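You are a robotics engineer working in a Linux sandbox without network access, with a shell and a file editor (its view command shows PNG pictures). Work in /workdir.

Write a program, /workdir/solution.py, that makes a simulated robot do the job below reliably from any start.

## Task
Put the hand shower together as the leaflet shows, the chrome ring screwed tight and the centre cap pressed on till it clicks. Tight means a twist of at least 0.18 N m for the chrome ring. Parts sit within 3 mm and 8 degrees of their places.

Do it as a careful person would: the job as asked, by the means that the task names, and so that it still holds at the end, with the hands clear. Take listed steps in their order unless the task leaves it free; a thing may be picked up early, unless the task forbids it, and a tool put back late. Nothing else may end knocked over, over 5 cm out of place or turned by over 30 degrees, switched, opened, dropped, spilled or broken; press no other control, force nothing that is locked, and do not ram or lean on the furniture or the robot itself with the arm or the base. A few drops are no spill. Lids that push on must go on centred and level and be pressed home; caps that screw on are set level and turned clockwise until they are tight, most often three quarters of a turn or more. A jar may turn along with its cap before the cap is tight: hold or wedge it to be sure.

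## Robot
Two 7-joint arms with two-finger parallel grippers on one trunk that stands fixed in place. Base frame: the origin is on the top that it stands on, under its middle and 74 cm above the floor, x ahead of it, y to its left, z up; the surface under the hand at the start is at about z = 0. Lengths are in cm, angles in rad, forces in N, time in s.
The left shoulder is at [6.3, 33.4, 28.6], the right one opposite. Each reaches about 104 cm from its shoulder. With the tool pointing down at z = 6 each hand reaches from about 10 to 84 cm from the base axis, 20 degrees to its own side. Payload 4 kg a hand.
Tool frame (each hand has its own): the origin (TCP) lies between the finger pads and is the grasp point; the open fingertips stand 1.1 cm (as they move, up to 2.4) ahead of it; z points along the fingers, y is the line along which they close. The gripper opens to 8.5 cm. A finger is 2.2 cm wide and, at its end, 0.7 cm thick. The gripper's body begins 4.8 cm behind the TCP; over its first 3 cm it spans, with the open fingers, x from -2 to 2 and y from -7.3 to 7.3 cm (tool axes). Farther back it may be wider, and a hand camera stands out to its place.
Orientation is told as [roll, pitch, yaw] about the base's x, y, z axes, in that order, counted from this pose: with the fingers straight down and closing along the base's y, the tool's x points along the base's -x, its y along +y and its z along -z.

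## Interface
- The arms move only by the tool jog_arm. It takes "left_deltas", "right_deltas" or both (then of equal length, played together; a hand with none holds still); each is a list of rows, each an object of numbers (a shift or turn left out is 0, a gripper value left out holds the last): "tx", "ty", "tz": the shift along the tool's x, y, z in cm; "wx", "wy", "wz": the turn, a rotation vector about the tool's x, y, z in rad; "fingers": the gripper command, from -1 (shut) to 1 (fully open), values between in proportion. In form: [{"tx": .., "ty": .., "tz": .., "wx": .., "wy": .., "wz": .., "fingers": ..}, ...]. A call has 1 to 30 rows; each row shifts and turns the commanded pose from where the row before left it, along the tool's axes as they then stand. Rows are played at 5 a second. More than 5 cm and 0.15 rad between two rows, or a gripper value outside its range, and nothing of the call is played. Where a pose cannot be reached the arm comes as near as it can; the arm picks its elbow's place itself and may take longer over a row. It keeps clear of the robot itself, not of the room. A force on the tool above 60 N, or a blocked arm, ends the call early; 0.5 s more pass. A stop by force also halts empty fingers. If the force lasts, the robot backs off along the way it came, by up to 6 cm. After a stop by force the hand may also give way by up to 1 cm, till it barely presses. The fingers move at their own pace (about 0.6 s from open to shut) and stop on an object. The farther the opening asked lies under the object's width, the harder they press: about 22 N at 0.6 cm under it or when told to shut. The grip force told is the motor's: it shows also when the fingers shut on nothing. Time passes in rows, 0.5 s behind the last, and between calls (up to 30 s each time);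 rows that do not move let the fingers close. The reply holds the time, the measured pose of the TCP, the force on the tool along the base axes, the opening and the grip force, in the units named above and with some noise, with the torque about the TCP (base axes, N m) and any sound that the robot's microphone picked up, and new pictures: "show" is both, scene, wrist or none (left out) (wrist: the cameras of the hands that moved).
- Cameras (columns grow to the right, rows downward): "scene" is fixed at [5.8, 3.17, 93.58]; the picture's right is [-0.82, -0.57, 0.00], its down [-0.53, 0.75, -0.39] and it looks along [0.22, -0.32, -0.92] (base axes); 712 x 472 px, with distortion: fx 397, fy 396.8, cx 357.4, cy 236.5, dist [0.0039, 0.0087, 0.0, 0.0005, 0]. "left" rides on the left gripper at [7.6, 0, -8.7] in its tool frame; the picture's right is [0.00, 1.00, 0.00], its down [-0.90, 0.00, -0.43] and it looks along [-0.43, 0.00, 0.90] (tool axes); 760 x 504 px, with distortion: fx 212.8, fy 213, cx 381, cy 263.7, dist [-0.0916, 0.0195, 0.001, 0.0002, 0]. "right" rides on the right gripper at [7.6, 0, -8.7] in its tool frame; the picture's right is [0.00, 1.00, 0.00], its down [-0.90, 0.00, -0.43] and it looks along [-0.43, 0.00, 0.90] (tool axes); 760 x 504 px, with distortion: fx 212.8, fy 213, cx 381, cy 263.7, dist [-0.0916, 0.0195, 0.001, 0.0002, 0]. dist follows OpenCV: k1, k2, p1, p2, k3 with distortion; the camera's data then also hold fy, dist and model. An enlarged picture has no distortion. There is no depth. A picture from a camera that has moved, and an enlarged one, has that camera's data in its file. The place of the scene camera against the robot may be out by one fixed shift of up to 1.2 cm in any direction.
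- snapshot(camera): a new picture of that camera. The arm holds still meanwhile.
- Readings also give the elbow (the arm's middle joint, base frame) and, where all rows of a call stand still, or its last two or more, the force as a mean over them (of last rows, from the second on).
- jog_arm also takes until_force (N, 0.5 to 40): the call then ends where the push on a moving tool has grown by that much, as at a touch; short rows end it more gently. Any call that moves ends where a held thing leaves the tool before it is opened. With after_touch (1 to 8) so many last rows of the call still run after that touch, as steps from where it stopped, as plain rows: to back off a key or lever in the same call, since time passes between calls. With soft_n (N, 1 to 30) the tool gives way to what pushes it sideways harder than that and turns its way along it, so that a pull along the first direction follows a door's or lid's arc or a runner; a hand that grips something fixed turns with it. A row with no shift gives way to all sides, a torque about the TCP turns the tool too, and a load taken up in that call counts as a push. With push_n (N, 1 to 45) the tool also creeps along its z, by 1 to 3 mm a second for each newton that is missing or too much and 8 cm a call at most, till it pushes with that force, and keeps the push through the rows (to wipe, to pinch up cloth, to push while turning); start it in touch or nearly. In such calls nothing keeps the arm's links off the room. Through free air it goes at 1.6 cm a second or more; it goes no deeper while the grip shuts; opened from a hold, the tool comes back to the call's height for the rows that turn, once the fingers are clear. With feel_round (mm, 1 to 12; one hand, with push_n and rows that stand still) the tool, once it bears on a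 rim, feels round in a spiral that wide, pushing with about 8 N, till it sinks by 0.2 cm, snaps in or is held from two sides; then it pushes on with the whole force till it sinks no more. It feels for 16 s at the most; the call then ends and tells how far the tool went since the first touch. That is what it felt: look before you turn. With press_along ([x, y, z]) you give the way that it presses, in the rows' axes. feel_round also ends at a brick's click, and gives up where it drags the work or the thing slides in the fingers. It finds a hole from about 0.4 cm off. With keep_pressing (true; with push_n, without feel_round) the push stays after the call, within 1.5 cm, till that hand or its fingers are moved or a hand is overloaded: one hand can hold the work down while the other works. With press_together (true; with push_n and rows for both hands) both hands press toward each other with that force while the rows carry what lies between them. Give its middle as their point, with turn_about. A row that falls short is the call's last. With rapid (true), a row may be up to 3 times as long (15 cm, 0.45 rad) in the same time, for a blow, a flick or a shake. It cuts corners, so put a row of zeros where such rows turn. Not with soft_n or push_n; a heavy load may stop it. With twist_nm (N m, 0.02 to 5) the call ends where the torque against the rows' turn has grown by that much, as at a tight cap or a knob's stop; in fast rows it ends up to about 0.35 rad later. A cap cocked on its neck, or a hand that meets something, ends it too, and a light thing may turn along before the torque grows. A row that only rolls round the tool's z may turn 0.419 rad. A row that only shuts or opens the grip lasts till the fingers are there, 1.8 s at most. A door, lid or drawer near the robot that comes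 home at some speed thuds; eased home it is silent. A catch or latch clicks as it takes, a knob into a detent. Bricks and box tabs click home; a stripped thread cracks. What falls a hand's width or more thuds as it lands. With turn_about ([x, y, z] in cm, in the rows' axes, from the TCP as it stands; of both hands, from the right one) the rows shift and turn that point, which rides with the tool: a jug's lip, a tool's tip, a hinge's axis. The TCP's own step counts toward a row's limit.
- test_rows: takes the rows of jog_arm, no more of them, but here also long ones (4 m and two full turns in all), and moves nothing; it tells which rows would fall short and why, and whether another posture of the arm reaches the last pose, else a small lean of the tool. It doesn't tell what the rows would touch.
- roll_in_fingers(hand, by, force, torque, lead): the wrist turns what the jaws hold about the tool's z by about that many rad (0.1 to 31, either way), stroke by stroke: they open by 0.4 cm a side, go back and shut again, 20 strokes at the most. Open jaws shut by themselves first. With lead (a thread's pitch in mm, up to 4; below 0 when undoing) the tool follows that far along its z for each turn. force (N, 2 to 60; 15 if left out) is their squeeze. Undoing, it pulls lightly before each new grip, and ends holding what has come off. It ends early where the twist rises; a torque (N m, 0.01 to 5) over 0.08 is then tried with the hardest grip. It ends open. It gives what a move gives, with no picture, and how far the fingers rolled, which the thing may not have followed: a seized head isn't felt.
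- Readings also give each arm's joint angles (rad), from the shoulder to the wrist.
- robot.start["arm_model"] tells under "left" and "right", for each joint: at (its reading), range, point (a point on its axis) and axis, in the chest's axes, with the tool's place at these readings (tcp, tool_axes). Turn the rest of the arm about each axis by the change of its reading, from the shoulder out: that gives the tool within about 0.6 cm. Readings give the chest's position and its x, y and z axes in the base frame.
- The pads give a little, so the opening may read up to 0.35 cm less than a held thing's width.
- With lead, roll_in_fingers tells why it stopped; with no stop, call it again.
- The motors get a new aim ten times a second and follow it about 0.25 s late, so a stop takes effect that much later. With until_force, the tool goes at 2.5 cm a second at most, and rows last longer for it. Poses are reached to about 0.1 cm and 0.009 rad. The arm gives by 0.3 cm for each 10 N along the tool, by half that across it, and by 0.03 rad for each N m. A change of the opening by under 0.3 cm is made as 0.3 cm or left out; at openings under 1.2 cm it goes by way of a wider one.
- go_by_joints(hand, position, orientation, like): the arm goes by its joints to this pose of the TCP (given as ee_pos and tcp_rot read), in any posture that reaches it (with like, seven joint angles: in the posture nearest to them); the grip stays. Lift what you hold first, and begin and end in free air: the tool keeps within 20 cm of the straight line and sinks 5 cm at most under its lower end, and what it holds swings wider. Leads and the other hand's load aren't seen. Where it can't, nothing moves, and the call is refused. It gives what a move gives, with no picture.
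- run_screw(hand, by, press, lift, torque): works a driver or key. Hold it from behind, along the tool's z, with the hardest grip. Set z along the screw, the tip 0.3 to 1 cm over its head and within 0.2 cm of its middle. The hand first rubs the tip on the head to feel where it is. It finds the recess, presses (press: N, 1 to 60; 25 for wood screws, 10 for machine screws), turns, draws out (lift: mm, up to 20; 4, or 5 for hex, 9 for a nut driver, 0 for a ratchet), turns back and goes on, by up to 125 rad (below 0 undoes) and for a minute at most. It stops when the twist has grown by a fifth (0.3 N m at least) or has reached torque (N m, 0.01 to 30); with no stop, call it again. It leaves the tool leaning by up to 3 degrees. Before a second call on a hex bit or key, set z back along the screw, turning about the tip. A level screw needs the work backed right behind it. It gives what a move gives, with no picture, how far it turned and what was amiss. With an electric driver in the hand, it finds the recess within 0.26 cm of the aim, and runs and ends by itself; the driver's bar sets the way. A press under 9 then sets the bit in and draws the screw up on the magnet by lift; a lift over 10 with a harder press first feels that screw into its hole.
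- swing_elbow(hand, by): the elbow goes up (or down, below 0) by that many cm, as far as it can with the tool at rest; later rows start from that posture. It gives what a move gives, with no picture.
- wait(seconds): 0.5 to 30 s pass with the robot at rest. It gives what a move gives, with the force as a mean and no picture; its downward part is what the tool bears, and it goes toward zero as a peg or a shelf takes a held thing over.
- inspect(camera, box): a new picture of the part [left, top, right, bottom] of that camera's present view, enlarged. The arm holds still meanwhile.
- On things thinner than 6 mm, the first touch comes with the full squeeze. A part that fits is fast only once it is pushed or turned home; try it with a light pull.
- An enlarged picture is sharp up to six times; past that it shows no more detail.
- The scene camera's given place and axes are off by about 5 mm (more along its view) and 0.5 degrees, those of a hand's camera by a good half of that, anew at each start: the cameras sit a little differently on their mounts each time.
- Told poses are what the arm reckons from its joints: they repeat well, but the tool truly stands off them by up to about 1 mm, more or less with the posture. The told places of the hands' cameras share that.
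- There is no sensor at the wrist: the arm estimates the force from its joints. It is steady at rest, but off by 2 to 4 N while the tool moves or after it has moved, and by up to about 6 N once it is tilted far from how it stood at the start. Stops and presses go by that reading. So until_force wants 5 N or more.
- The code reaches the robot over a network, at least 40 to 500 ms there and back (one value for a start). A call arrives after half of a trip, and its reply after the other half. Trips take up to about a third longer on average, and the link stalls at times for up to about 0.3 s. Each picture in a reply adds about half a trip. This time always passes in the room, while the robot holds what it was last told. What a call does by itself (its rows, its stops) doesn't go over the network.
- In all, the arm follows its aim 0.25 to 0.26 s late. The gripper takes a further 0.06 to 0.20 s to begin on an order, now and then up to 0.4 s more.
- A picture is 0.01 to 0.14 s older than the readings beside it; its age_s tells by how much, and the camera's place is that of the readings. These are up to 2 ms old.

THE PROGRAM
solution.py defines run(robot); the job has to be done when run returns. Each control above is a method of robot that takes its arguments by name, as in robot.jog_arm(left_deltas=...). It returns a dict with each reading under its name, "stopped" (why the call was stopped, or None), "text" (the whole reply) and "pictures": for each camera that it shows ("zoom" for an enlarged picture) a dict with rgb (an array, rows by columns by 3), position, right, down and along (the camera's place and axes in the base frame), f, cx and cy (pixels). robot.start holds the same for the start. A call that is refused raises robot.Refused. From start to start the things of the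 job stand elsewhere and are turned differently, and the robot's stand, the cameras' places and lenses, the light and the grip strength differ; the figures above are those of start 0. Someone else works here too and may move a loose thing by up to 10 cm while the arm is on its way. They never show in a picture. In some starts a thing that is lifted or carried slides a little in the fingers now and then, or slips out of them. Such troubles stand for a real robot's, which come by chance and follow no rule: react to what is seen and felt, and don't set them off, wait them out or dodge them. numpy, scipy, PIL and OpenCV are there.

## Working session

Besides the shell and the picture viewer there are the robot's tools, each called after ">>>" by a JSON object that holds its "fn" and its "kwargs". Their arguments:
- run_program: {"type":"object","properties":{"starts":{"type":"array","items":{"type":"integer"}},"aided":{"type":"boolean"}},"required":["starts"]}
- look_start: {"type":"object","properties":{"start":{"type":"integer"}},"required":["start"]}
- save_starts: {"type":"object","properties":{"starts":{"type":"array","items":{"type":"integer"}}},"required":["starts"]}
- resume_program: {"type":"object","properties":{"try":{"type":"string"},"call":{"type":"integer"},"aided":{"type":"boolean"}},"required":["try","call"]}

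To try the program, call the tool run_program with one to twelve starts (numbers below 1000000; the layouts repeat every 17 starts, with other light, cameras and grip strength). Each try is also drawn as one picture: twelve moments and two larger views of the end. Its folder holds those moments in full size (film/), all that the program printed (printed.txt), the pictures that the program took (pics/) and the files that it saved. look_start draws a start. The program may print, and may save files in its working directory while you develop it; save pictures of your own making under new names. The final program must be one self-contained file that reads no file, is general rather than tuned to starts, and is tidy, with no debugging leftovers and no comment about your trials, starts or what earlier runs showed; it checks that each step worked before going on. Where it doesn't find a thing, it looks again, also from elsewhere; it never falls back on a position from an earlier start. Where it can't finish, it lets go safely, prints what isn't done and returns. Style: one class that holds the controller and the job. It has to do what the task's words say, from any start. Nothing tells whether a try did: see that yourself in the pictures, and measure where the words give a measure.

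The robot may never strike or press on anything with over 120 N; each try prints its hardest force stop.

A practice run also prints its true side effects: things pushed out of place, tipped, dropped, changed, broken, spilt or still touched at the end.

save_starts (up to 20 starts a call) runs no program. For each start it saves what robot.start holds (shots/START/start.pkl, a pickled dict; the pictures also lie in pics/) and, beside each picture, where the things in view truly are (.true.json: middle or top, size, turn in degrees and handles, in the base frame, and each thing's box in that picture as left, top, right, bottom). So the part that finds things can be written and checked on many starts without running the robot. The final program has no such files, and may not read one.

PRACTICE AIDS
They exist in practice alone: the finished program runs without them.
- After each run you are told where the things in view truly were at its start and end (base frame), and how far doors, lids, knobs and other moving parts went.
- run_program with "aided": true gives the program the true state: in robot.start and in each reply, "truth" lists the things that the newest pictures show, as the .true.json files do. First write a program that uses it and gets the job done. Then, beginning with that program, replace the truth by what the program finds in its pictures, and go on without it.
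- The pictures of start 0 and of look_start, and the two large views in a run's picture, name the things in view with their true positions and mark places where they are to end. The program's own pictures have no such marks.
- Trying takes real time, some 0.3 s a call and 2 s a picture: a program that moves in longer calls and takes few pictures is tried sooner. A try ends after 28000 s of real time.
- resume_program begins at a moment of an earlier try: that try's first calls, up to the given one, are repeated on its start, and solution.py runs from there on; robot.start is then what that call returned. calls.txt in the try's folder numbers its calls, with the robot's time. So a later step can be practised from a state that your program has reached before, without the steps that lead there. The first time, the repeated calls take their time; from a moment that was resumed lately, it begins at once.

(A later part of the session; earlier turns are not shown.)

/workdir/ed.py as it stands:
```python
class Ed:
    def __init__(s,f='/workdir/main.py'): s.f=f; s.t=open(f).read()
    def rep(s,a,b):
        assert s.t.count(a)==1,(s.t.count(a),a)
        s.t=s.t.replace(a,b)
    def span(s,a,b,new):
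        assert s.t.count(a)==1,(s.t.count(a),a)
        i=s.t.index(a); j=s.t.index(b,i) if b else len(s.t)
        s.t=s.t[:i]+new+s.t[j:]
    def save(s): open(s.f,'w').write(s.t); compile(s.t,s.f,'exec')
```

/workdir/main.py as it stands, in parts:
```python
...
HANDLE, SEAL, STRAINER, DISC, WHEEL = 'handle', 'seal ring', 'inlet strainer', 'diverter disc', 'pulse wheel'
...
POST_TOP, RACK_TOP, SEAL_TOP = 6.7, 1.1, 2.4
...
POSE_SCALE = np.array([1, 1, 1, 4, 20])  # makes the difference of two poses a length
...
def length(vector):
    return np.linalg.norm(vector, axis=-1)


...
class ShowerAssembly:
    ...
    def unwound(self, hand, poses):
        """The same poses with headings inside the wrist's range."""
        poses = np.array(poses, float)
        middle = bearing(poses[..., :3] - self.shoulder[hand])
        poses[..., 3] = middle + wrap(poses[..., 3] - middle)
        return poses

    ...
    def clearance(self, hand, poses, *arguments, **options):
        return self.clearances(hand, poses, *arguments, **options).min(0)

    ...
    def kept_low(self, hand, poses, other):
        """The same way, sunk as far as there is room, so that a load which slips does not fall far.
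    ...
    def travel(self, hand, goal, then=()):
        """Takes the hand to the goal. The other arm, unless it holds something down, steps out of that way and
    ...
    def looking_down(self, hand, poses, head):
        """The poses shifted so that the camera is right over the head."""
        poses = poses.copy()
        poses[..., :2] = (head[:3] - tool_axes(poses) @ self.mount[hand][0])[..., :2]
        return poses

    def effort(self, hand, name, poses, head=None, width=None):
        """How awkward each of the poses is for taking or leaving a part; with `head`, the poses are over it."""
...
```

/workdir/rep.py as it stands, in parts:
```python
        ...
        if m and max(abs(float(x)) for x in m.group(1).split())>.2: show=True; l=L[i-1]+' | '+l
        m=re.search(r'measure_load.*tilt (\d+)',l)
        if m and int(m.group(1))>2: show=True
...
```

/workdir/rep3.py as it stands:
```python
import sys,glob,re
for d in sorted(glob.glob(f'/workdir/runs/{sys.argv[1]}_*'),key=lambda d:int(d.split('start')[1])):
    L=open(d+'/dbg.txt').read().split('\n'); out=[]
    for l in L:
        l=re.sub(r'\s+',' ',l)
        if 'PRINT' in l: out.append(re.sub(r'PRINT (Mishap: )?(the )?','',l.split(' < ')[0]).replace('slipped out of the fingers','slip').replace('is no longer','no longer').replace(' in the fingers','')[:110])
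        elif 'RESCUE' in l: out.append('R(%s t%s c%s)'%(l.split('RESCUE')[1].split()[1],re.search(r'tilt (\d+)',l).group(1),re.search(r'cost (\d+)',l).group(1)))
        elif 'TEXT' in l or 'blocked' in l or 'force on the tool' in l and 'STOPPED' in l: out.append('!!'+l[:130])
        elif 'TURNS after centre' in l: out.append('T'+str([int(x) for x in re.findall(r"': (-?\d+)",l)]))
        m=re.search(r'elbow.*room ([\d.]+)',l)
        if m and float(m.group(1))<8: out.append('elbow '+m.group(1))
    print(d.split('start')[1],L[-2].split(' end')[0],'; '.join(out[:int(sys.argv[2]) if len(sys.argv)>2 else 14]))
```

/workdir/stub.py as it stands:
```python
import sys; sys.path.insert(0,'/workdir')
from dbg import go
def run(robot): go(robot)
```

```bash
cd /workdir && python3 - <<'E'
from ed import Ed
e=Ed()
e.span('''    def kept_low(self''','''    def travel(self''','''    def kept_low(self, hand, poses, other):
        """The same way, sunk as far as there is room, so that a load which slips does not fall far.
        Near the head, which may have been moved, it stays as high as at its higher end."""
        poses = np.vstack([self.aim[hand], poses])
        floor, ends = poses[:, 2].copy(), poses[[0, -1], 2]
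        near_head = HANDLE in self.place and length(poses[:, :2] - self.place[HANDLE][:2]) < 12
        lowest, free = np.where(near_head, ends.max(), ends.min()), np.full(len(poses), True)
        free[[0, -1]] = False
        for _ in range(18):
            sunk = np.column_stack([poses[:, :2], np.clip(lowest, floor - 0.5, floor), poses[:, 3:]])
            free &= self.clearance(hand, sunk, other=other) > 1.5
            floor[free] = sunk[free, 2]
        along = np.cumsum(length(np.diff(poses, axis=0, prepend=poses[:1]) * POSE_SCALE * [1, 1, 0, 1, 1]))
        poses[:, 2] = np.minimum(poses[:, 2], (floor - 0.7 * abs(along - along[:, None])).max(1))
        return poses[1:]

''')
e.rep('''        cost = np.array([self.effort(hand, name, poses, head) + 0.03 * length(head[:3] - self.aim[hand][:3])
                         + 0.3 * abs(self.unwound(hand, poses)[:, 3] - self.aim[hand][3]) for hand in hands])
''','''        cost = np.array([self.effort(hand, name, poses, head)
                         + 0.1 * length((self.looking_down(hand, poses, head) - self.aim[hand])[:, :2])
                         + 0.3 * abs(self.unwound(hand, poses)[:, 3] - self.aim[hand][3]) for hand in hands])
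''')
e.save()
E
python3 t_carry.py "seal ring"
```

```text
0 left 0.01s cost 1.2 room 1.8 [3.6 3.6 3.6 4.4 6.2 6.8 7.3 7.3]
1 left 0.01s cost 1.3 room 1.8 [3.6 3.6 3.6 3.6 4.9 6.8 7.3 7.3]
2 right 0.01s cost 6.4 room 2.0 [3.6 3.6 3.6 3.6 3.8 4.8 5.8 6.1 6.4 6.7 7.  7.3 7.3]
3 right 0.01s cost 1.9 room 1.9 [3.6 3.6 3.6 3.6 3.6 3.6 3.6 3.6 3.6 3.9 4.7 5.6 6.4 6.6 6.9 7.1 7.3 7.3]
4 left 0.01s cost 1.2 room 2.3 [3.6 3.6 3.6 4.4 6.2 6.8 7.3 7.3]
5 right 0.01s cost 1.8 room 2.1 [3.6 3.6 3.6 3.6 3.6 3.6 3.6 5.1 6.6 7.  7.3 7.3]
6 right 0.02s cost 2.1 room 1.7 [3.6 3.6 3.6 3.6 3.6 3.6 3.6 3.6 3.6 3.6 3.6 3.6 3.6 5.  5.2 6.9 7.1 7.3 7.3]
7 right 0.01s cost 1.4 room 2.8 [3.6 3.6 3.6 3.6 3.6 3.6 3.6 4.2 5.3 6.4 6.7 7.  7.3 7.3]
8 right 0.01s cost 2.4 room 1.8 [3.6 3.6 3.6 3.6 3.6 3.6 3.6 4.8 6.6 6.6 6.6 6.6 6.7 6.9 7.  7.2 7.3 7.3]
9 right 0.01s cost 4.4 room 1.9 [3.6 3.6 3.6 3.6 3.8 5.1 6.5 6.9 7.3 7.3]
10 right 0.02s cost 3.4 room 1.5 [3.6 3.6 3.6 3.6 3.6 3.6 3.6 3.6 3.6 3.6 3.6 3.6 3.6 3.6 3.6 3.6 3.6 3.6 4.2 5.8 7.3 7.3 7.3 7.3 8.  9.  9.  9.  8.  7.3 7.3 7.3 7.3 7.3 7.3]
11 left 0.02s cost 1.4 room 1.8 [3.6 3.6 3.6 3.6 3.6 3.6 3.6 4.8 6.6 7.  7.3 7.3]
12 left 0.01s cost 0.9 room 3.7 [2.5 2.5 2.8 3.3 3.8 4.3 4.6 4.9 5.2 5.5 5.8 6.1 6.4 6.7 7.  7.3 7.3]
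13 right 0.02s cost 10.9 room 1.6 [3.6 3.6 3.6 3.6 3.6 3.6 3.6 3.6 3.6 3.6 4.9 5.6 5.8 5.5 6.7 6.9 7.1 7.3 7.3]
14 right 0.01s cost 1.9 room 1.9 [3.6 3.6 3.6 3.6 3.6 3.6 3.6 4.2 5.2 6.2 6.5 6.8 7.  7.3 7.3]
15 right 0.01s cost 1.7 room 1.8 [3.6 3.6 3.6 3.6 3.6 3.6 5.  6.9 7.3 7.3]
16 left 0.01s cost 1.2 room 3.3 [4.2 4.8 5.4 6.1 6.7 7.3 7.3]
seal ring       cost 2.7 max 10.9 rows 14.3 mean z 5.1 max z 7.4 (worst 9.0) rows>5 6.4 room mean 2.1 min 1.5 all 1.5 free 17
inlet strainer  cost 2.5 max 5.5 rows 14.4 mean z 5.1 max z 7.4 (worst 8.2) rows>5 7.2 room mean 2.5 min 1.5 all 1.5 free 17
diverter disc   cost 2.6 max 10.0 rows 19.1 mean z 5.5 max z 8.9 (worst 9.2) rows>5 9.8 room mean 2.5 min 1.5 all 1.5 free 17
pulse wheel     cost 1.2 max 2.3 rows 13.6 mean z 5.2 max z 8.9 (worst 8.9) rows>5 5.9 room mean 4.0 min 1.6 all 1.5 free 17
spray chamber   cost 1.5 max 7.7 rows 16.1 mean z 5.7 max z 8.1 (worst 9.2) rows>5 9.5 room mean 2.5 min 1.5 all 1.5 free 17
nozzle plate    cost 1.1 max 1.8 rows 15.3 mean z 6.3 max z 8.9 (worst 8.9) rows>5 9.1 room mean 2.4 min 1.6 all 1.6 free 17
chrome ring     cost 1.9 max 5.8 rows 16.7 mean z 4.8 max z 8.0 (worst 8.0) rows>5 7.1 room mean 2.7 min 1.6 all 1.5 free 17
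centre cap      cost 1.4 max 4.8 rows 16.5 mean z 5.0 max z 8.9 (worst 8.9) rows>5 6.5 room mean 2.8 min 1.5 all 1.5 free 17
```

```bash
cd /workdir && grep -h -A1 "has shifted" runs/04[4-8]*/dbg.txt runs/05*/dbg.txt runs/06*/dbg.txt runs/039*/dbg.txt | grep -v "^--" | cut -c1-200 | sed 's/measure_load.*//' | paste - - | cut -c1-250
```

```text
PRINT Mishap: the seal ring has shifted in the fingers. 	[110 t191] free_hands {'seal ring': ([57.0, 6.6, 7.6], 6, 175.0)}
PRINT Mishap: the seal ring has shifted in the fingers. 	[98 t110] free_hands {'seal ring': ([35.7, -30.9, 7.0], 16, 123.0)}
PRINT Mishap: the seal ring has shifted in the fingers. 	[137 t169] free_hands {'seal ring': ([35.6, 17.3, 7.5], 10, 162.0)}
PRINT Mishap: the seal ring has shifted in the fingers. 	[112 t132] free_hands {'seal ring': ([56.9, 6.8, 7.7], 8, 160.0)}
PRINT Mishap: the chrome ring has shifted in the fingers. 	[386 t552] free_hands {}
PRINT Mishap: the diverter disc has shifted in the fingers. 	[207 t285] free_hands {'diverter disc': ([24.1, -12.1, 7.1], 6, 174.0)}
PRINT Mishap: the spray chamber has shifted in the fingers. 	[252 t350] free_hands {}
PRINT Mishap: the seal ring has shifted in the fingers. 	[197 t296] free_hands {'seal ring': ([35.7, 17.5, 7.5], 7, 145.0)}
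PRINT Mishap: the seal ring has shifted in the fingers. 	[128 t179] free_hands {'seal ring': ([57.8, 6.6, 7.7], 6, -111.0)}
PRINT Mishap: the chrome ring has shifted in the fingers. 	[349 t509] free_hands {}
PRINT Mishap: the chrome ring has shifted in the fingers. 	[321 t512] free_hands {}
PRINT Mishap: the seal ring has shifted in the fingers. 	[101 t126] free_hands {'seal ring': ([35.7, 17.3, 7.4], 9, 161.0)}
PRINT Mishap: the pulse wheel has shifted in the fingers. 	[267 t393] free_hands {}
PRINT Mishap: the chrome ring has shifted in the fingers. 	[496 t730] free_hands {}
```

```bash
cd /workdir && python3 - <<'E'
from ed import Ed
e=Ed()
e.rep("max(part.entry + 2.2, POST_TOP + 0.6) - part.seat  # this far over its seat it clears the post","max(part.entry + 2.2, POST_TOP + 1.1) - part.seat  # this far over its seat it clears the post")
e.save()
E
awk 'length>120' main.py; cp stub.py solution.py
```

```text
(no output)
```

>>> {"fn": "run_program", "kwargs": {"starts": [175,162,150,154,147,165,158,166,145,109,110,111], "aided": true}}

```text
start 175: the program ran to its end; ended at 1064 s after 601 calls; force stops 0; side effects: none; picture: runs/076_start175/film.png
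truly, at the start (base frame, cm): shower handle middle [45.1, -11.6, 3.4], turned -6.0 degrees; seal ring middle [14.0, 6.0, 1.3], turned 0.0 degrees; inlet strainer middle [49.5, 10.1, 0.8], turned 117.0 degrees; diverter disc middle [28.4, -2.7, 0.5], turned 125.0 degrees; pulse wheel middle [40.5, 12.2, 0.5], turned 152.0 degrees; spray chamber middle [58.6, -1.7, 0.7], turned -94.0 degrees; nozzle plate middle [22.3, 6.6, 1.4], turned 2.0 degrees; chrome ring middle [60.8, 12.5, 1.8], turned -104.0 degrees; centre cap middle [61.8, -13.4, 0.6], turned 56.0 degrees; leaflet middle [45.9, 28.9, 13.3], turned 4.0 degrees
truly, at the end (base frame, cm): shower handle middle [45.6, -11.1, 3.4], turned -7.0 degrees; seal ring middle [37.5, -10.1, 2.2], turned -74.0 degrees; inlet strainer middle [36.2, -9.9, 3.1], turned 73.0 degrees; diverter disc middle [37.6, -10.1, 3.5], turned -7.0 degrees; pulse wheel middle [37.6, -10.1, 4.5], turned 45.0 degrees; spray chamber middle [37.6, -10.1, 4.7], turned -4.0 degrees; nozzle plate middle [37.6, -10.1, 5.5], turned -179.0 degrees; chrome ring middle [37.6, -10.1, 4.2], turned -168.0 degrees; centre cap middle [37.6, -10.1, 6.5], turned -163.0 degrees; leaflet middle [45.9, 28.9, 13.3], turned 4.0 degrees

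start 162: the program ran to its end; ended at 950 s after 532 calls; force stops 0; side effects: none; picture: runs/076_start162/film.png
truly, at the start (base frame, cm): shower handle middle [24.7, -8.4, 3.4], turned -34.0 degrees; seal ring middle [14.1, 22.6, 1.3], turned -45.0 degrees; inlet strainer middle [36.1, -16.9, 0.8], turned 101.0 degrees; diverter disc middle [30.9, 11.7, 0.5], turned 79.0 degrees; pulse wheel middle [11.9, 13.3, 0.5], turned 86.0 degrees; spray chamber middle [44.5, -4.1, 0.7], turned -74.0 degrees; nozzle plate middle [20.1, 17.2, 1.4], turned -36.0 degrees; chrome ring middle [35.5, 1.0, 1.8], turned -46.0 degrees; centre cap middle [43.6, -21.8, 0.6], turned 145.0 degrees; leaflet middle [49.7, 20.1, 13.3], turned -50.0 degrees
truly, at the end (base frame, cm): shower handle middle [24.9, -8.2, 3.4], turned -33.0 degrees; seal ring middle [18.2, -3.8, 2.2], turned -110.0 degrees; inlet strainer middle [17.0, -3.0, 3.1], turned -64.0 degrees; diverter disc middle [18.1, -3.8, 3.5], turned -33.0 degrees; pulse wheel middle [18.1, -3.8, 4.5], turned -34.0 degrees; spray chamber middle [18.1, -3.7, 4.7], turned -36.0 degrees; nozzle plate middle [18.1, -3.7, 5.5], turned 144.0 degrees; chrome ring middle [18.1, -3.7, 4.2], turned 77.0 degrees; centre cap middle [18.1, -3.7, 6.5], turned -112.0 degrees; leaflet middle [49.7, 20.1, 13.3], turned -50.0 degrees

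start 150: the program ran to its end; ended at 802 s after 440 calls; force stops 0; side effects: none; picture: runs/076_start150/film.png
truly, at the start (base frame, cm): shower handle middle [36.7, -12.5, 3.4], turned -53.0 degrees; seal ring middle [21.1, 14.7, 1.3], turned -45.0 degrees; inlet strainer middle [33.3, -20.4, 0.8], turned -1.0 degrees; diverter disc middle [32.0, 6.3, 0.5], turned -85.0 degrees; pulse wheel middle [18.1, -18.6, 0.5], turned 174.0 degrees; spray chamber middle [52.9, -13.2, 0.7], turned -137.0 degrees; nozzle plate middle [26.9, 10.2, 1.4], turned -42.0 degrees; chrome ring middle [41.1, 2.0, 1.8], turned 20.0 degrees; centre cap middle [51.9, -27.2, 0.6], turned 164.0 degrees; leaflet middle [52.1, 17.0, 13.3], turned -51.0 degrees
truly, at the end (base frame, cm): shower handle middle [37.7, -12.9, 3.4], turned -53.0 degrees; seal ring middle [32.9, -6.5, 2.2], turned -146.0 degrees; inlet strainer middle [32.1, -5.4, 3.1], turned 73.0 degrees; diverter disc middle [32.9, -6.5, 3.5], turned -51.0 degrees; pulse wheel middle [32.9, -6.5, 4.5], turned -101.0 degrees; spray chamber middle [32.9, -6.5, 4.7], turned 123.0 degrees; nozzle plate middle [32.9, -6.5, 5.5], turned -56.0 degrees; chrome ring middle [32.9, -6.5, 4.2], turned 155.0 degrees; centre cap middle [32.9, -6.5, 6.5], turned -95.0 degrees; leaflet middle [52.1, 17.0, 13.3], turned -51.0 degrees

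start 154: the program ran to its end; ended at 617 s after 411 calls; force stops 0; side effects: none; picture: runs/076_start154/film.png
truly, at the start (base frame, cm): shower handle middle [44.1, -10.8, 3.4], turned -165.0 degrees; seal ring middle [46.0, 16.0, 1.3], turned -90.0 degrees; inlet strainer middle [55.3, 9.0, 0.8], turned -61.0 degrees; diverter disc middle [26.3, 23.2, 0.5], turned -17.0 degrees; pulse wheel middle [37.8, -1.3, 0.5], turned 162.0 degrees; spray chamber middle [27.7, -25.8, 0.7], turned 46.0 degrees; nozzle plate middle [45.5, 8.4, 1.4], turned -90.0 degrees; chrome ring middle [44.0, -34.0, 1.8], turned -101.0 degrees; centre cap middle [22.1, -7.9, 0.6], turned -167.0 degrees; leaflet middle [67.7, -13.7, 13.3], turned -90.0 degrees
truly, at the end (base frame, cm): shower handle middle [44.9, -10.4, 3.4], turned -164.0 degrees; seal ring middle [52.6, -8.1, 2.2], turned 167.0 degrees; diverter disc middle [52.6, -8.1, 3.5], turned -162.0 degrees; pulse wheel middle [52.6, -8.1, 4.5], turned 107.0 degrees; spray chamber middle [52.6, -8.1, 4.7], turned 15.0 degrees; nozzle plate middle [52.6, -8.1, 5.5], turned -163.0 degrees; chrome ring middle [52.6, -8.1, 4.2], turned -62.0 degrees; centre cap middle [52.6, -8.1, 6.5], turned -120.0 degrees; leaflet middle [67.7, -13.7, 13.3], turned -90.0 degrees

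start 147: the program ran to its end; ended at 669 s after 442 calls; force stops 0; side effects: none; picture: runs/076_start147/film.png
truly, at the start (base frame, cm): shower handle middle [31.2, -25.2, 3.4], turned 6.0 degrees; seal ring middle [36.7, 10.5, 1.3], turned -92.0 degrees; inlet strainer middle [18.4, -5.3, 0.8], turned 170.0 degrees; diverter disc middle [19.7, 13.9, 0.5], turned 23.0 degrees; pulse wheel middle [12.1, -7.0, 0.5], turned -104.0 degrees; spray chamber middle [14.9, -15.2, 0.7], turned -154.0 degrees; nozzle plate middle [36.0, 3.0, 1.4], turned -90.0 degrees; chrome ring middle [30.3, -49.7, 1.8], turned -150.0 degrees; centre cap middle [23.5, -32.9, 0.6], turned -22.0 degrees; leaflet middle [56.1, -15.8, 13.3], turned -88.0 degrees
truly, at the end (base frame, cm): shower handle middle [32.5, -28.9, 3.4], turned -90.0 degrees; seal ring middle [32.6, -20.9, 2.2], turned -138.0 degrees; inlet strainer middle [32.6, -19.5, 3.1], turned 102.0 degrees; diverter disc middle [32.6, -20.9, 3.5], turned -93.0 degrees; spray chamber middle [32.6, -20.9, 4.7], turned -90.0 degrees; nozzle plate middle [32.5, -20.9, 5.5], turned -92.0 degrees; chrome ring middle [32.5, -20.9, 4.2], turned -68.0 degrees; centre cap middle [32.5, -20.9, 6.5], turned 53.0 degrees; leaflet middle [56.1, -15.8, 13.3], turned -88.0 degrees

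start 165: the program ran to its end; ended at 598 s after 430 calls; force stops 0; side effects: none; picture: runs/076_start165/film.png
truly, at the start (base frame, cm): shower handle middle [37.5, 4.0, 3.4], turned -40.0 degrees; seal ring middle [80.7, -10.9, 1.3], turned 180.0 degrees; inlet strainer middle [72.8, -16.9, 0.8], turned -24.0 degrees; diverter disc middle [75.4, 14.6, 0.5], turned 22.0 degrees; pulse wheel middle [53.6, 14.2, 0.5], turned 20.0 degrees; spray chamber middle [54.7, -3.5, 0.7], turned 165.0 degrees; nozzle plate middle [73.0, -11.0, 1.4], turned 180.0 degrees; chrome ring middle [51.0, -11.6, 1.8], turned 70.0 degrees; centre cap middle [30.3, -11.8, 0.6], turned -174.0 degrees; leaflet middle [62.3, -30.9, 13.3], turned 178.0 degrees
truly, at the end (base frame, cm): shower handle middle [38.1, 3.8, 3.4], turned -41.0 degrees; seal ring middle [32.1, 9.1, 2.2], turned -50.0 degrees; diverter disc middle [32.0, 9.1, 3.5], turned -47.0 degrees; pulse wheel middle [32.0, 9.1, 4.5], turned -146.0 degrees; spray chamber middle [32.1, 9.1, 4.7], turned 133.0 degrees; nozzle plate middle [32.0, 9.1, 5.5], turned -48.0 degrees; chrome ring middle [32.0, 9.1, 4.2], turned 138.0 degrees; centre cap middle [32.0, 9.1, 6.5], turned -49.0 degrees; leaflet middle [62.3, -30.9, 13.3], turned 178.0 degrees

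start 158: the program ran to its end; ended at 702 s after 436 calls; force stops 0; side effects: none; picture: runs/076_start158/film.png
truly, at the start (base frame, cm): shower handle middle [45.1, -11.6, 3.4], turned -6.0 degrees; seal ring middle [14.0, 6.0, 1.3], turned 0.0 degrees; inlet strainer middle [49.5, 10.1, 0.8], turned 117.0 degrees; diverter disc middle [28.4, -2.7, 0.5], turned 125.0 degrees; pulse wheel middle [40.5, 12.1, 0.5], turned 152.0 degrees; spray chamber middle [58.6, -1.7, 0.7], turned -94.0 degrees; nozzle plate middle [22.3, 6.6, 1.4], turned 2.0 degrees; chrome ring middle [60.8, 12.4, 1.8], turned -104.0 degrees; centre cap middle [61.8, -13.4, 0.6], turned 56.0 degrees; leaflet middle [45.9, 28.9, 13.3], turned 4.0 degrees
truly, at the end (base frame, cm): shower handle middle [45.2, -11.1, 3.4], turned -7.0 degrees; seal ring middle [37.3, -10.1, 2.2], turned -82.0 degrees; diverter disc middle [37.3, -10.1, 3.5], turned -9.0 degrees; pulse wheel middle [37.2, -10.1, 4.5], turned 122.0 degrees; spray chamber middle [37.2, -10.1, 4.7], turned 172.0 degrees; nozzle plate middle [37.2, -10.1, 5.5], turned -9.0 degrees; chrome ring middle [37.2, -10.1, 4.2], turned -165.0 degrees; centre cap middle [37.2, -10.1, 6.5], turned -161.0 degrees; leaflet middle [45.9, 28.9, 13.3], turned 4.0 degrees

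start 166: the program ran to its end; ended at 826 s after 599 calls; force stops 0; side effects: none; picture: runs/076_start166/film.png
truly, at the start (base frame, cm): shower handle middle [32.7, 10.8, 3.4], turned -117.0 degrees; seal ring middle [79.7, -10.9, 1.3], turned 180.0 degrees; inlet strainer middle [57.5, -0.5, 0.8], turned 127.0 degrees; diverter disc middle [72.4, 9.5, 0.5], turned -131.0 degrees; pulse wheel middle [81.6, -0.3, 0.5], turned -172.0 degrees; spray chamber middle [56.5, -11.4, 0.7], turned -104.0 degrees; nozzle plate middle [73.0, -11.0, 1.4], turned 180.0 degrees; chrome ring middle [48.8, 5.2, 1.8], turned 110.0 degrees; centre cap middle [21.0, -2.1, 0.6], turned 99.0 degrees
truly, at the end (base frame, cm): shower handle middle [32.5, 11.2, 3.4], turned -118.0 degrees; seal ring middle [36.3, 18.3, 2.2], turned 130.0 degrees; inlet strainer middle [36.9, 19.4, 3.1], turned 159.0 degrees; diverter disc middle [36.3, 18.3, 3.5], turned -118.0 degrees; pulse wheel middle [36.3, 18.2, 4.5], turned -71.0 degrees; spray chamber middle [36.3, 18.3, 4.7], turned -115.0 degrees; nozzle plate middle [36.3, 18.3, 5.5], turned -120.0 degrees; chrome ring middle [36.3, 18.3, 4.2], turned 148.0 degrees; centre cap middle [36.3, 18.3, 6.5], turned 101.0 degrees

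start 145: the program ran to its end; ended at 902 s after 520 calls; force stops 0; side effects: none; picture: runs/076_start145/film.png
truly, at the start (base frame, cm): shower handle middle [24.7, -8.4, 3.4], turned -34.0 degrees; seal ring middle [14.1, 22.6, 1.3], turned -45.0 degrees; inlet strainer middle [36.1, -16.9, 0.8], turned 101.0 degrees; diverter disc middle [30.9, 11.7, 0.5], turned 79.0 degrees; pulse wheel middle [11.9, 13.3, 0.5], turned 86.0 degrees; spray chamber middle [44.5, -4.1, 0.7], turned -74.0 degrees; nozzle plate middle [20.1, 17.2, 1.4], turned -36.0 degrees; chrome ring middle [35.5, 1.0, 1.8], turned -46.0 degrees; centre cap middle [43.6, -21.8, 0.6], turned 145.0 degrees; leaflet middle [49.7, 20.1, 13.3], turned -50.0 degrees
truly, at the end (base frame, cm): shower handle middle [25.1, -8.3, 3.4], turned -34.0 degrees; seal ring middle [18.4, -3.8, 2.2], turned -109.0 degrees; inlet strainer middle [17.3, -3.1, 3.1], turned -68.0 degrees; diverter disc middle [18.4, -3.8, 3.5], turned -31.0 degrees; pulse wheel middle [18.4, -3.8, 4.5], turned -122.0 degrees; spray chamber middle [18.4, -3.8, 4.7], turned -32.0 degrees; nozzle plate middle [18.4, -3.8, 5.5], turned -32.0 degrees; chrome ring middle [18.4, -3.8, 4.2], turned 82.0 degrees; centre cap middle [18.4, -3.8, 6.5], turned -113.0 degrees; leaflet middle [49.7, 20.1, 13.3], turned -50.0 degrees

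start 109: the program ran to its end; ended at 795 s after 464 calls; force stops 0; side effects: none; picture: runs/076_start109/film.png
truly, at the start (base frame, cm): shower handle middle [67.2, 2.0, 3.4], turned 31.0 degrees; seal ring middle [29.5, 10.4, 1.3], turned 0.0 degrees; inlet strainer middle [18.8, 15.0, 0.8], turned 133.0 degrees; diverter disc middle [50.3, -4.6, 0.5], turned 96.0 degrees; pulse wheel middle [50.5, 5.2, 0.5], turned -111.0 degrees; spray chamber middle [89.3, 3.0, 0.7], turned -155.0 degrees; nozzle plate middle [37.0, 12.2, 1.4], turned 0.0 degrees; chrome ring middle [47.9, 14.7, 1.8], turned 18.0 degrees; centre cap middle [84.3, -13.7, 0.6], turned 126.0 degrees; leaflet middle [59.9, 30.5, 13.3], turned 1.0 degrees
truly, at the end (base frame, cm): shower handle middle [43.8, -19.7, 3.4], turned -61.0 degrees; seal ring middle [39.9, -12.6, 2.2], turned -79.0 degrees; inlet strainer middle [39.3, -11.4, 3.1], turned -4.0 degrees; diverter disc middle [40.0, -12.6, 3.5], turned -61.0 degrees; pulse wheel middle [39.9, -12.6, 4.5], turned 78.0 degrees; spray chamber middle [39.9, -12.6, 4.7], turned 117.0 degrees; nozzle plate middle [39.9, -12.6, 5.5], turned -63.0 degrees; chrome ring middle [40.0, -12.6, 4.2], turned -9.0 degrees; centre cap middle [40.0, -12.6, 6.5], turned 50.0 degrees; leaflet middle [59.9, 30.5, 13.3], turned 1.0 degrees

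start 110: the program ran to its end; ended at 806 s after 514 calls; force stops 0; side effects: none; picture: runs/076_start110/film.png
truly, at the start (base frame, cm): shower handle middle [16.5, -17.7, 3.4], turned -126.0 degrees; seal ring middle [17.7, 19.1, 1.3], turned -45.0 degrees; inlet strainer middle [28.7, -17.0, 0.8], turned 32.0 degrees; diverter disc middle [27.8, 27.8, 0.5], turned 41.0 degrees; pulse wheel middle [38.4, -0.2, 0.5], turned 129.0 degrees; spray chamber middle [46.4, -21.8, 0.7], turned -72.0 degrees; nozzle plate middle [22.7, 12.8, 1.4], turned -46.0 degrees; chrome ring middle [39.2, -12.1, 1.8], turned 127.0 degrees; centre cap middle [28.7, -31.1, 0.6], turned 149.0 degrees; leaflet middle [56.1, 8.1, 13.3], turned -45.0 degrees
truly, at the end (base frame, cm): shower handle middle [20.7, -3.8, 3.4], turned 148.0 degrees; seal ring middle [27.5, -8.0, 2.2], turned -90.0 degrees; diverter disc middle [27.5, -8.0, 3.5], turned 148.0 degrees; pulse wheel middle [27.6, -8.0, 4.5], turned 10.0 degrees; spray chamber middle [27.5, -8.0, 4.7], turned -36.0 degrees; nozzle plate middle [27.5, -8.0, 5.5], turned -31.0 degrees; chrome ring middle [27.6, -8.0, 4.2], turned -124.0 degrees; centre cap middle [27.6, -8.0, 6.5], turned -76.0 degrees; leaflet middle [56.1, 8.1, 13.3], turned -45.0 degrees

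start 111: the program ran to its end; ended at 620 s after 423 calls; force stops 0; side effects: none; picture: runs/076_start111/film.png
truly, at the start (base frame, cm): shower handle middle [24.7, -8.4, 3.4], turned -34.0 degrees; seal ring middle [14.1, 22.6, 1.3], turned -45.0 degrees; inlet strainer middle [36.1, -16.9, 0.8], turned 101.0 degrees; diverter disc middle [30.9, 11.7, 0.5], turned 79.0 degrees; pulse wheel middle [11.9, 13.3, 0.5], turned 86.0 degrees; spray chamber middle [44.5, -4.1, 0.7], turned -74.0 degrees; nozzle plate middle [20.1, 17.2, 1.4], turned -36.0 degrees; chrome ring middle [35.5, 1.0, 1.8], turned -46.0 degrees; centre cap middle [43.6, -21.8, 0.6], turned 145.0 degrees; leaflet middle [49.7, 20.1, 13.3], turned -50.0 degrees
truly, at the end (base frame, cm): shower handle middle [24.7, -8.1, 3.4], turned -34.0 degrees; seal ring middle [18.1, -3.5, 2.2], turned -106.0 degrees; inlet strainer middle [17.0, -2.8, 3.1], turned -68.0 degrees; diverter disc middle [18.1, -3.5, 3.5], turned -35.0 degrees; spray chamber middle [18.1, -3.5, 4.7], turned -37.0 degrees; nozzle plate middle [18.1, -3.5, 5.5], turned -37.0 degrees; chrome ring middle [18.1, -3.5, 4.2], turned 77.0 degrees; centre cap middle [18.1, -3.5, 6.5], turned -113.0 degrees; leaflet middle [49.7, 20.1, 13.3], turned -50.0 degrees
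```

```bash
cd /workdir && cp main_v15.py solution.py; python3 rep3.py 076 | cut -c1-420; grep -H "SLIP\|RECOVERED" runs/076_*/dbg.txt | cut -c6-170
```

```text
109 [464 t795] T[0, 4, -2, -2]
110 [514 t806] seal ring slip. check_load:1222; T[0, -3, -4, 1]
111 [423 t620] T[-1, 1, -3, -3]
145 [520 t902] pictures of the left camera do not agree. calibrate:1008; pulse wheel slip. check_load:1222; nozzle plate slip. check_load:1222; T[3, 2, 2, 2]
147 [442 t668] T[-3, 4, 0, -2]
150 [440 t802] nozzle plate no longer where it was seen. sight:1169; T[2, -3, -4, -3]
154 [411 t617] T[2, 1, -1, 1]
158 [436 t702] T[-2, -6, -1, -2]
162 [532 t950] nozzle plate slip. check_load:1222; R(plate t0 c7); fingers missed the nozzle plate. grasp:1176; R(plate t0 c9); fingers missed the nozzle plate. grasp:1176; R(plate t1 c8); T[0, -1, -3, -3]
165 [430 t598] T[-6, -15, -6, -7]
166 [599 t826] seal ring has shifted. measure_load:1345; seal ring no longer under the fingers. take:1194; chrome ring has shifted. measure_load:1345; T[0, 2, 3, -2]
175 [601 t1063] spray chamber is not on its seat. fit_next:1552; R(chamber t35 c2); spray chamber slip. check_load:1222; nozzle plate slip. check_load:1222; T[0, 7, 3, 8]
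076_start110/dbg.txt:[127 t190] SLIP seal ring [20.39 19.07  6.08  1.57  0.  ] since grip 0.9 s
076_start110/dbg.txt:[180 t292] RECOVERED seal ring [17.66 19.09  1.3   0.  ] true [17.7, 19.1, 1.3] tilt 0 foot 1.1
076_start145/dbg.txt:[230 t393] SLIP pulse wheel [12.92  6.78  4.95 -0.1   0.  ] since grip 4.1 s
076_start145/dbg.txt:[249 t421] RECOVERED pulse wheel [12.84  8.24  0.9  -0.21] true [12.8, 8.3, 0.5] tilt 0 foot 0.0
076_start145/dbg.txt:[330 t559] SLIP nozzle plate [20.09 17.12  5.77  1.46  0.  ] since grip 1.5 s
076_start145/dbg.txt:[352 t594] RECOVERED nozzle plate [20.56 16.75  1.55 -0.58] true [20.6, 16.8, 1.4] tilt 0 foot 1.1
076_start150/dbg.txt:[270 t477] RECOVERED nozzle plate [26.9  10.2   1.55 -0.73] true [26.9, 10.2, 1.4] tilt 0 foot 1.1
076_start162/dbg.txt:[274 t475] SLIP nozzle plate [17.89 -3.79  8.96  1.42  0.  ] since grip 16.6 s
076_start162/dbg.txt:[362 t635] RECOVERED nozzle plate [24.04  4.07  0.45  0.14] true [24.1, 4.1, 0.3] tilt 0 foot 0.0
076_start166/dbg.txt:[152 t207] RECOVERED seal ring [43.27 -7.75  0.2   0.  ] true [43.3, -7.7, 0.2] tilt 0 foot 0.0
076_start166/dbg.txt:[197 t281] RECOVERED seal ring [ 39.82 -12.17   0.2    0.  ] true [39.8, -12.1, 0.2] tilt 0 foot 0.0
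076_start166/dbg.txt:[440 t605] RECOVERED chrome ring [43.86  3.95  3.7   0.  ] true [43.9, 4.0, 1.8] tilt 0 foot 0.0
076_start175/dbg.txt:[297 t514] RECOVERED spray chamber [39.2  -0.58  1.3  -1.55] true [39.1, -0.6, 0.7] tilt 0 foot 0.0
076_start175/dbg.txt:[313 t544] SLIP spray chamber [38.51 -1.23 10.25  1.44  0.  ] since grip 3.1 s
076_start175/dbg.txt:[334 t579] RECOVERED spray chamber [39.88  0.17  1.3   1.52] true [39.8, 0.1, 0.7] tilt 0 foot 0.0
076_start175/dbg.txt:[378 t657] SLIP nozzle plate [ 32.79 -16.37  11.13   0.93   0.  ] since grip 4.6 s
076_start175/dbg.txt:[399 t692] RECOVERED nozzle plate [ 32.78 -16.34   0.45  -0.12] true [32.8, -16.5, 0.3] tilt 0 foot 0.0
```

```bash
cd /workdir && F='grep -v straighten\|overlook\|parking'; echo == 150; grep -B6 -A2 "no longer where" runs/076_start150/dbg.txt | $F | cut -c1-190; echo == 166; grep -B9 -A2 "no longer under" runs/076_start166/dbg.txt | $F| cut -c1-190; echo == 175; grep -B22 -A1 "chamber is not on" runs/076_start175/dbg.txt | $F| cut -c1-190; echo == 162;  grep -B8 -A60 "SLIP nozzle" runs/076_start162/dbg.txt | $F | grep -v lies_flat | cut -c1-190 | head -48
```

```text
== 150
[239 t417] TURNS after spray chamber handle -52.0 {'disc': -1, 'wheel': 0, 'chamber': -1} z 4.7 tilt 0
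[239 t417] === fit nozzle plate
[239 t417] take right nozzle plate [0.   0.   1.75 1.57 0.  ]
[248 t440]    sight nozzle plate [0.97, 0.39, 0.97] [26.89 10.18  1.55 -0.73] moved 0.55 err [-0.01 -0.02 -0.05  0.  ] tilt 0
PRINT Mishap: the nozzle plate is no longer where it was seen. sight:1169 < take:1188 < pick_up:1206 < bring:1543 < fit_next:1550 < insist:1579
[248 t440] free_hands {}
[252 t447] === fit nozzle plate
== 166
[152 t207]   POSE seal ring 1.41 [43.26 -7.79  0.02] [-0.01 -0.04 -1.  ] guess [43.26 -7.63  1.3 ] true [43.3, -7.7, 0.2] tilt 0 foot 0.0
[152 t207]    lies_flat seal ring [0.97] [43.28 -7.77  0.2   0.  ] moved 0.03 err [-0.02 -0.07  0.    0.  ] tilt 0
[152 t207]    lies_flat seal ring [0.98] [43.26 -7.74  0.2   0.  ] moved 0.05 err [-0.04 -0.04  0.    0.  ] tilt 0
[152 t207]    lies_flat seal ring [0.97] [43.27 -7.74  0.2   0.  ] moved 0.04 err [-0.03 -0.04  0.    0.  ] tilt 0
[152 t207] RECOVERED seal ring [43.27 -7.75  0.2   0.  ] true [43.3, -7.7, 0.2] tilt 0 foot 0.0
[152 t207] take right seal ring [ 0.   -2.6   2.28  0.52  0.  ]
[155 t212]    sight seal ring [0.82, 0.98, 0.98] [43.27 -7.77  0.2   0.  ] moved 0.02 err [-0.03 -0.07 -0.    0.  ] tilt 0
PRINT Mishap: the seal ring is no longer under the fingers. take:1194 < pick_up:1206 < bring:1543 < fit_next:1550 < insist:1579
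[157 t214] free_hands {}
[161 t218] === fit seal ring
== 175
[212 t362]    wriggle wheel sway 0.0 to 1.20 got 1.13 miss [ 0.03 -0.  ] [1.3, -0.2, 0.2] 
[214 t366]    lower to 6.11 got 6.53 [0.7, 1.3, 1.8] TOUCH
[221 t375]    lies_flat pulse wheel [0.54] [ 37.34 -10.42   4.9    3.04] moved 0.13 err [0.04 0.08 0.   0.  ] tilt 0
[221 t375]    lies_flat pulse wheel [0.83] [ 37.35 -10.42   4.9    3.04] moved 0.15 err [0.05 0.08 0.   0.  ] tilt 0
[221 t375]   seat pulse wheel True  true [37.3, -10.5, 4.5] tilt 0 foot 4.0
[221 t375] TURNS after pulse wheel handle -7.0 {'disc': 1, 'wheel': 1} z 4.5 tilt 0
[221 t375] === fit spray chamber
[221 t375] take right spray chamber [0.   0.   0.96 5.24 0.  ]
[225 t382]    sight spray chamber [0.99] [58.69 -1.6   1.3   1.5 ] moved 0.32 err [ 0.09  0.1  -0.    0.  ] tilt 0
[228 t388]    lower to 2.36 got 2.35 [1.3, -0.6, 2.9] 
[230 t390]   grasp width 4.64
[230 t390]  took [-0.02  0.    0.95  5.24  0.  ] 4.64 [58.69 -1.6   2.26  0.45  0.  ] [0.6, -0.8, 2.3]
[235 t400]    locate_head handle [0.98, 0.99] [ 37.27 -10.4    4.     3.03] moved 0.08 err [-0.04  0.02  1.    0.42] tilt 0
[237 t402]    measure_load spray chamber [0.91] [ 37.46 -10.65   9.19  -3.26] moved 0.32 err [ 0.16 -0.15 -0.21  0.  ] tilt 0
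[237 t402]  load change [-0.37  0.04 -0.01  0.01  0.  ]
[242 t414]    wriggle chamber sway 0.15 to 1.10 got 1.20 miss [-0.02  0.05] [1.6, -0.3, 0.5] 
[244 t417]    lower to 5.84 got 7.44 [-0.6, -0.5, 2.7] TOUCH
[245 t420]    press 8 [ 37.09 -10.02   7.44   1.99   0.  ] [-2.0, -1.5, 9.1] [0.09, -0.12, 0.06] 4.64
[252 t428]    lies_flat spray chamber [0.26] None [ 37.27 -10.4    5.3    3.03] 
[252 t428]    lies_flat spray chamber [0.41] None [ 37.27 -10.4    5.3    3.03] 
[252 t428]   seat spray chamber False NOTSEATED true [36.9, -9.3, 5.6] tilt 34 foot 3.3
PRINT Mishap: the spray chamber is not on its seat. fit_next:1552 < insist:1579
[252 t428] free_hands {'spray chamber': ([36.9, -9.3, 5.6], 34, -7.0)}
== 162
[258 t451]    sight nozzle plate [0.99, 0.45, 0.99] [20.06 17.15  1.55 -0.63] moved 0.52 err [-0.04 -0.05 -0.05  0.  ] tilt 0
[261 t455]    lower to 3.40 got 3.41 [0.5, -0.1, 3.2] 
[263 t458]   grasp width 4.65
[263 t458]  took [-0.05  0.    1.8   2.09  0.  ] 4.65 [20.06 17.15  3.3   1.47  0.  ] [0.2, -0.1, 3.5]
[267 t465]    locate_head handle [0.98, 0.99] [17.77 -3.79  5.3   2.51] moved 0.01 err [-0.06  0.    2.3  -2.13] tilt 0
[269 t467]    measure_load nozzle plate [0.89] [17.71 -3.81  9.43 -0.63] moved 0.08 err [ 0.01 -0.11 -0.07  0.  ] tilt 0
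[269 t467]  load change [ 0.04  0.01 -0.01 -0.    0.  ]
   [274] STOPPED stopped in row 8 (right hand): the held thing left the tool; the commanded pose is now the measured one
[274 t475] SLIP nozzle plate [17.89 -3.79  8.96  1.42  0.  ] since grip 16.6 s
PRINT Mishap: the nozzle plate slipped out of the fingers. check_load:1222 < follow:233 < wriggle:1372 < thread:1385 < put_on:1401 < bring:1544 < fit_next:1550 < insist:1579
[274 t475] free_hands {}
[278 t480] === fit nozzle plate
[282 t484]   seat nozzle plate False NOTSEATED true [17.8, -3.7, 5.6] tilt 0 foot 5.3
[293 t504]   POSE nozzle plate 1.38 [17.72 -3.78  5.61] [ 0.  0. -1.] guess [16.96 -3.43  1.55] true [17.8, -3.7, 5.6] tilt 0 foot 5.3
[293 t504]    top_end nozzle plate [0.88] [ 0.03  0.01  0.23 -0.93] moved 0.03 err [-17.77   3.71  -5.58  -0.  ] tilt 0
[293 t504]    top_end nozzle plate [0.89] [-0.01 -0.02  0.23 -0.93] moved 0.02 err [-17.81   3.68  -5.58  -0.  ] tilt 0
[293 t504]    top_end nozzle plate [0.86] [ 0.03 -0.    0.23 -0.94] moved 0.03 err [-17.77   3.7   -5.58  -1.  ] tilt 0
[293 t504] RESCUE nozzle plate [17.72 -3.78  5.61] tilt 0 true [17.8, -3.7, 5.6] tilt 0 foot 5.3 cost 7 right [7.66 1.49 0.  ] w 4.7 end -0.00 [24.  4.]
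[297 t516]    lower to 7.66 got 7.66 [0.9, 0.4, 3.4] 
[298 t517]   grasp width 3.99
PRINT Mishap: the fingers missed the nozzle plate. grasp:1176 < rescue:1249 < recover:1285 < bring:1531 < fit_next:1550 < insist:1579
[298 t517] free_hands {}
[302 t522] === fit nozzle plate
[306 t526]   seat nozzle plate False NOTSEATED true [18.2, -3.7, 5.6] tilt 0 foot 5.3
[316 t544]   POSE nozzle plate 1.37 [18.13 -3.78  5.59] [-0.  0.  1.] guess [17.53 -3.35  1.55] true [18.2, -3.7, 5.6] tilt 0 foot 5.3
[316 t544]    top_end nozzle plate [0.88] [ 0.03  0.03  0.23 -0.96] moved 0.04 err [-18.17   3.73  -5.58   0.  ] tilt 0
[316 t544]    top_end nozzle plate [0.89] [-0.01  0.01  0.23 -0.96] moved 0.01 err [-18.21   3.71  -5.58   0.  ] tilt 0
[316 t544]    top_end nozzle plate [0.89] [ 0.01 -0.02  0.23 -0.96] moved 0.02 err [-18.19   3.68  -5.58   0.  ] tilt 0
[316 t544] RESCUE nozzle plate [18.13 -3.78  5.59] tilt 0 true [18.2, -3.7, 5.6] tilt 0 foot 5.3 cost 9 right [ 7.63 -0.79  0.  ] w 4.7 end -0.00 [24.  4.]
[321 t559]    lower to 7.63 got 7.67 [-0.6, 0.2, 2.8] 
[322 t565]   grasp width 4.17
PRINT Mishap: the fingers missed the nozzle plate. grasp:1176 < rescue:1249 < recover:1285 < bring:1531 < fit_next:1550 < insist:1579
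[322 t565] free_hands {}
[326 t570] === fit nozzle plate
[330 t574]   seat nozzle plate False NOTSEATED true [18.1, -3.8, 5.6] tilt 0 foot 5.3
[340 t590]   POSE nozzle plate 1.36 [18.1  -3.8   5.58] [-0.02  0.   -1.  ] guess [18.76 -4.78  1.55] true [18.1, -3.8, 5.6] tilt 0 foot 5.3
[340 t590]    top_end nozzle plate [0.85] [-0.01  0.03  0.23 -0.96] moved 0.03 err [-18.11   3.83  -5.58   0.  ] tilt 0
[340 t590]    top_end nozzle plate [0.84] [ 0.    0.01  0.23 -0.94] moved 0.01 err [-18.1    3.81  -5.58   1.  ] tilt 0
[340 t590]    top_end nozzle plate [0.89] [ 0.   -0.01  0.23 -0.96] moved 0.01 err [-18.1    3.79  -5.58   0.  ] tilt 0
[340 t590] RESCUE nozzle plate [18.1  -3.8   5.58] tilt 1 true [18.1, -3.8, 5.6] tilt 0 foot 5.3 cost 8 right [ 7.56 -0.13  0.  ] w 4.7 end 0.03 [24.  4.]
[344 t603]    lower to 7.56 got 7.61 [0.2, 0.1, 2.0] 
```

```bash
cd /workdir && for d in runs/076_* runs/070_* runs/068_*; do echo -n "${d#runs/} "; grep "TURNS after" $d/dbg.txt | grep -v "seal\|strainer" | sed "s/.*handle \([-0-9.]*\) {\(.*\)}.*/\1:\2/; s/'[a-z]*': //g; s/, /,/g; s/\.0:/:/" | tr '\n' ' '; echo; done
```

```text
076_start109 -60:0 -60:0,0 -59:-1,0,-2 -59:0,0,-2,-1 -59:0,6,-1,-1 -61:0,4,-2,-2 
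076_start110 150:0 150:0,0 150:0,-1,-5 150:0,-1,-5,-1 150:-1,-4,-5,0 148:0,-3,-4,1 
076_start111 -34:-2 -34:-2,-1 -34:-2,-1,-2 -35:-2,0,-1,-1 -35:-1,2,-3,-3 -34:-1,1,-3,-3 
076_start145 -34:3 -34:3,2 -34:2,2,1 -35:3,2,2,2 -35:3,2,2,2 -34:3,2,2,2 
076_start147 -91:1 -91:-1,4 -91:-2,4,1 -91:-2,4,1,1 -91:-3,4,0,-2 -90:-3,4,0,-2 
076_start150 -53:-1 -53:-1,0 -52:-1,0,-1 -53:0,0,-1,0 -54:2,-2,-3,-2 -53:2,-3,-4,-3 
076_start154 -163:-1 -163:0,-2 -163:0,-2,-2 -163:0,-2,-2,-2 -163:2,0,-1,0 -164:2,1,-1,1 
076_start158 -6:-1 -7:0,-1 -7:-1,-2,0 -8:0,-1,0,1 -7:-2,-7,-2,-2 -7:-2,-6,-1,-2 
076_start162 -34:-3 -34:0,0 -34:0,0,-2 -34:0,-1,-3,-3 -34:0,-1,-3,-3 -33:0,-1,-3,-3 
076_start165 -40:-1 -40:-2,-1 -40:-2,-1,-1 -40:-1,0,-1,-1 -40:-6,-15,-6,-6 -41:-6,-15,-6,-7 
076_start166 -116:0 -116:0,2 -116:0,2,3 -116:0,2,3,-2 -116:0,1,3,-2 -118:0,2,3,-2 
076_start175 -7:1 -7:1,1 -7:0,2,0 -8:1,2,1,2 -8:0,7,4,8 -7:0,7,3,8 
070_start135 -31:0 -30:0,-1 -30:0,-1,-1 -31:0,0,0,-1 -31:0,0,0,-1 -29:0,-1,-1,-1 
070_start146 156:0 156:0,1 157:0,0,0 158:0,0,-1,-1 159:-2,17,-2,-2 160:-2,17,-2,-1 
070_start163 158:0 157:0,1 157:0,1,0 159:0,1,-1,-3 159:0,1,-1,-2 160:0,1,-1,-3 
068_start157 -180:0 180:0,1 180:0,1,-1 179:0,1,0,0 179:0,1,0,0 179:0,1,0,0 
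068_start158 -7:0 -8:-1,0 -8:-2,0,2 -9:-1,0,3,3 -8:-1,-6,-6,-8 -8:0,-5,-4,-6 
068_start159 -168:0 -168:0,4 -167:0,4,-1 -166:0,4,-1,-4 -166:2,11,4,-6 -168:3,12,4,-5 
068_start160 -61:2 -61:1,0 -61:1,0,0 -62:2,1,1,2 -62:2,1,1,2 -64:1,0,0,1 
068_start161 150:1 151:0,-2 151:0,-2,-1 151:0,-2,-1,-1 151:0,-2,-1,-1 148:0,-2,-1,0 
068_start162 
068_start163 159:0 159:0,3 159:0,2,0 159:0,3,1,0 160:-5,7,-6,-10 160:-4,8,-6,-9 
068_start164 -90:0 -91:0,3 -91:0,3,1 -91:0,3,1,1 -91:0,3,1,1 -90:0,3,1,1 
068_start165 -41:-1 -41:0,-3 -41:0,-2,-1 -41:0,-2,-1,-1 -40:-2,-10,-4,-5 -42:-2,-10,-4,-5 
068_start166 -117:1 -117:0,1 -117:0,1,1 -117:0,1,1,1 -117:0,0,0,1 -116:0,0,-1,1 
068_start167 -54:-1 -54:-1,0 -54:-1,0,1 -54:-1,0,1,1 -58:3,-11,9,15 -58:3,-11,8,14 
068_start168 -79:-3 -80:-2,1 -81:-2,1,-1 -81:-2,1,-1,-1 -81:-1,13,-1,-1 -84:0,14,0,0 
```

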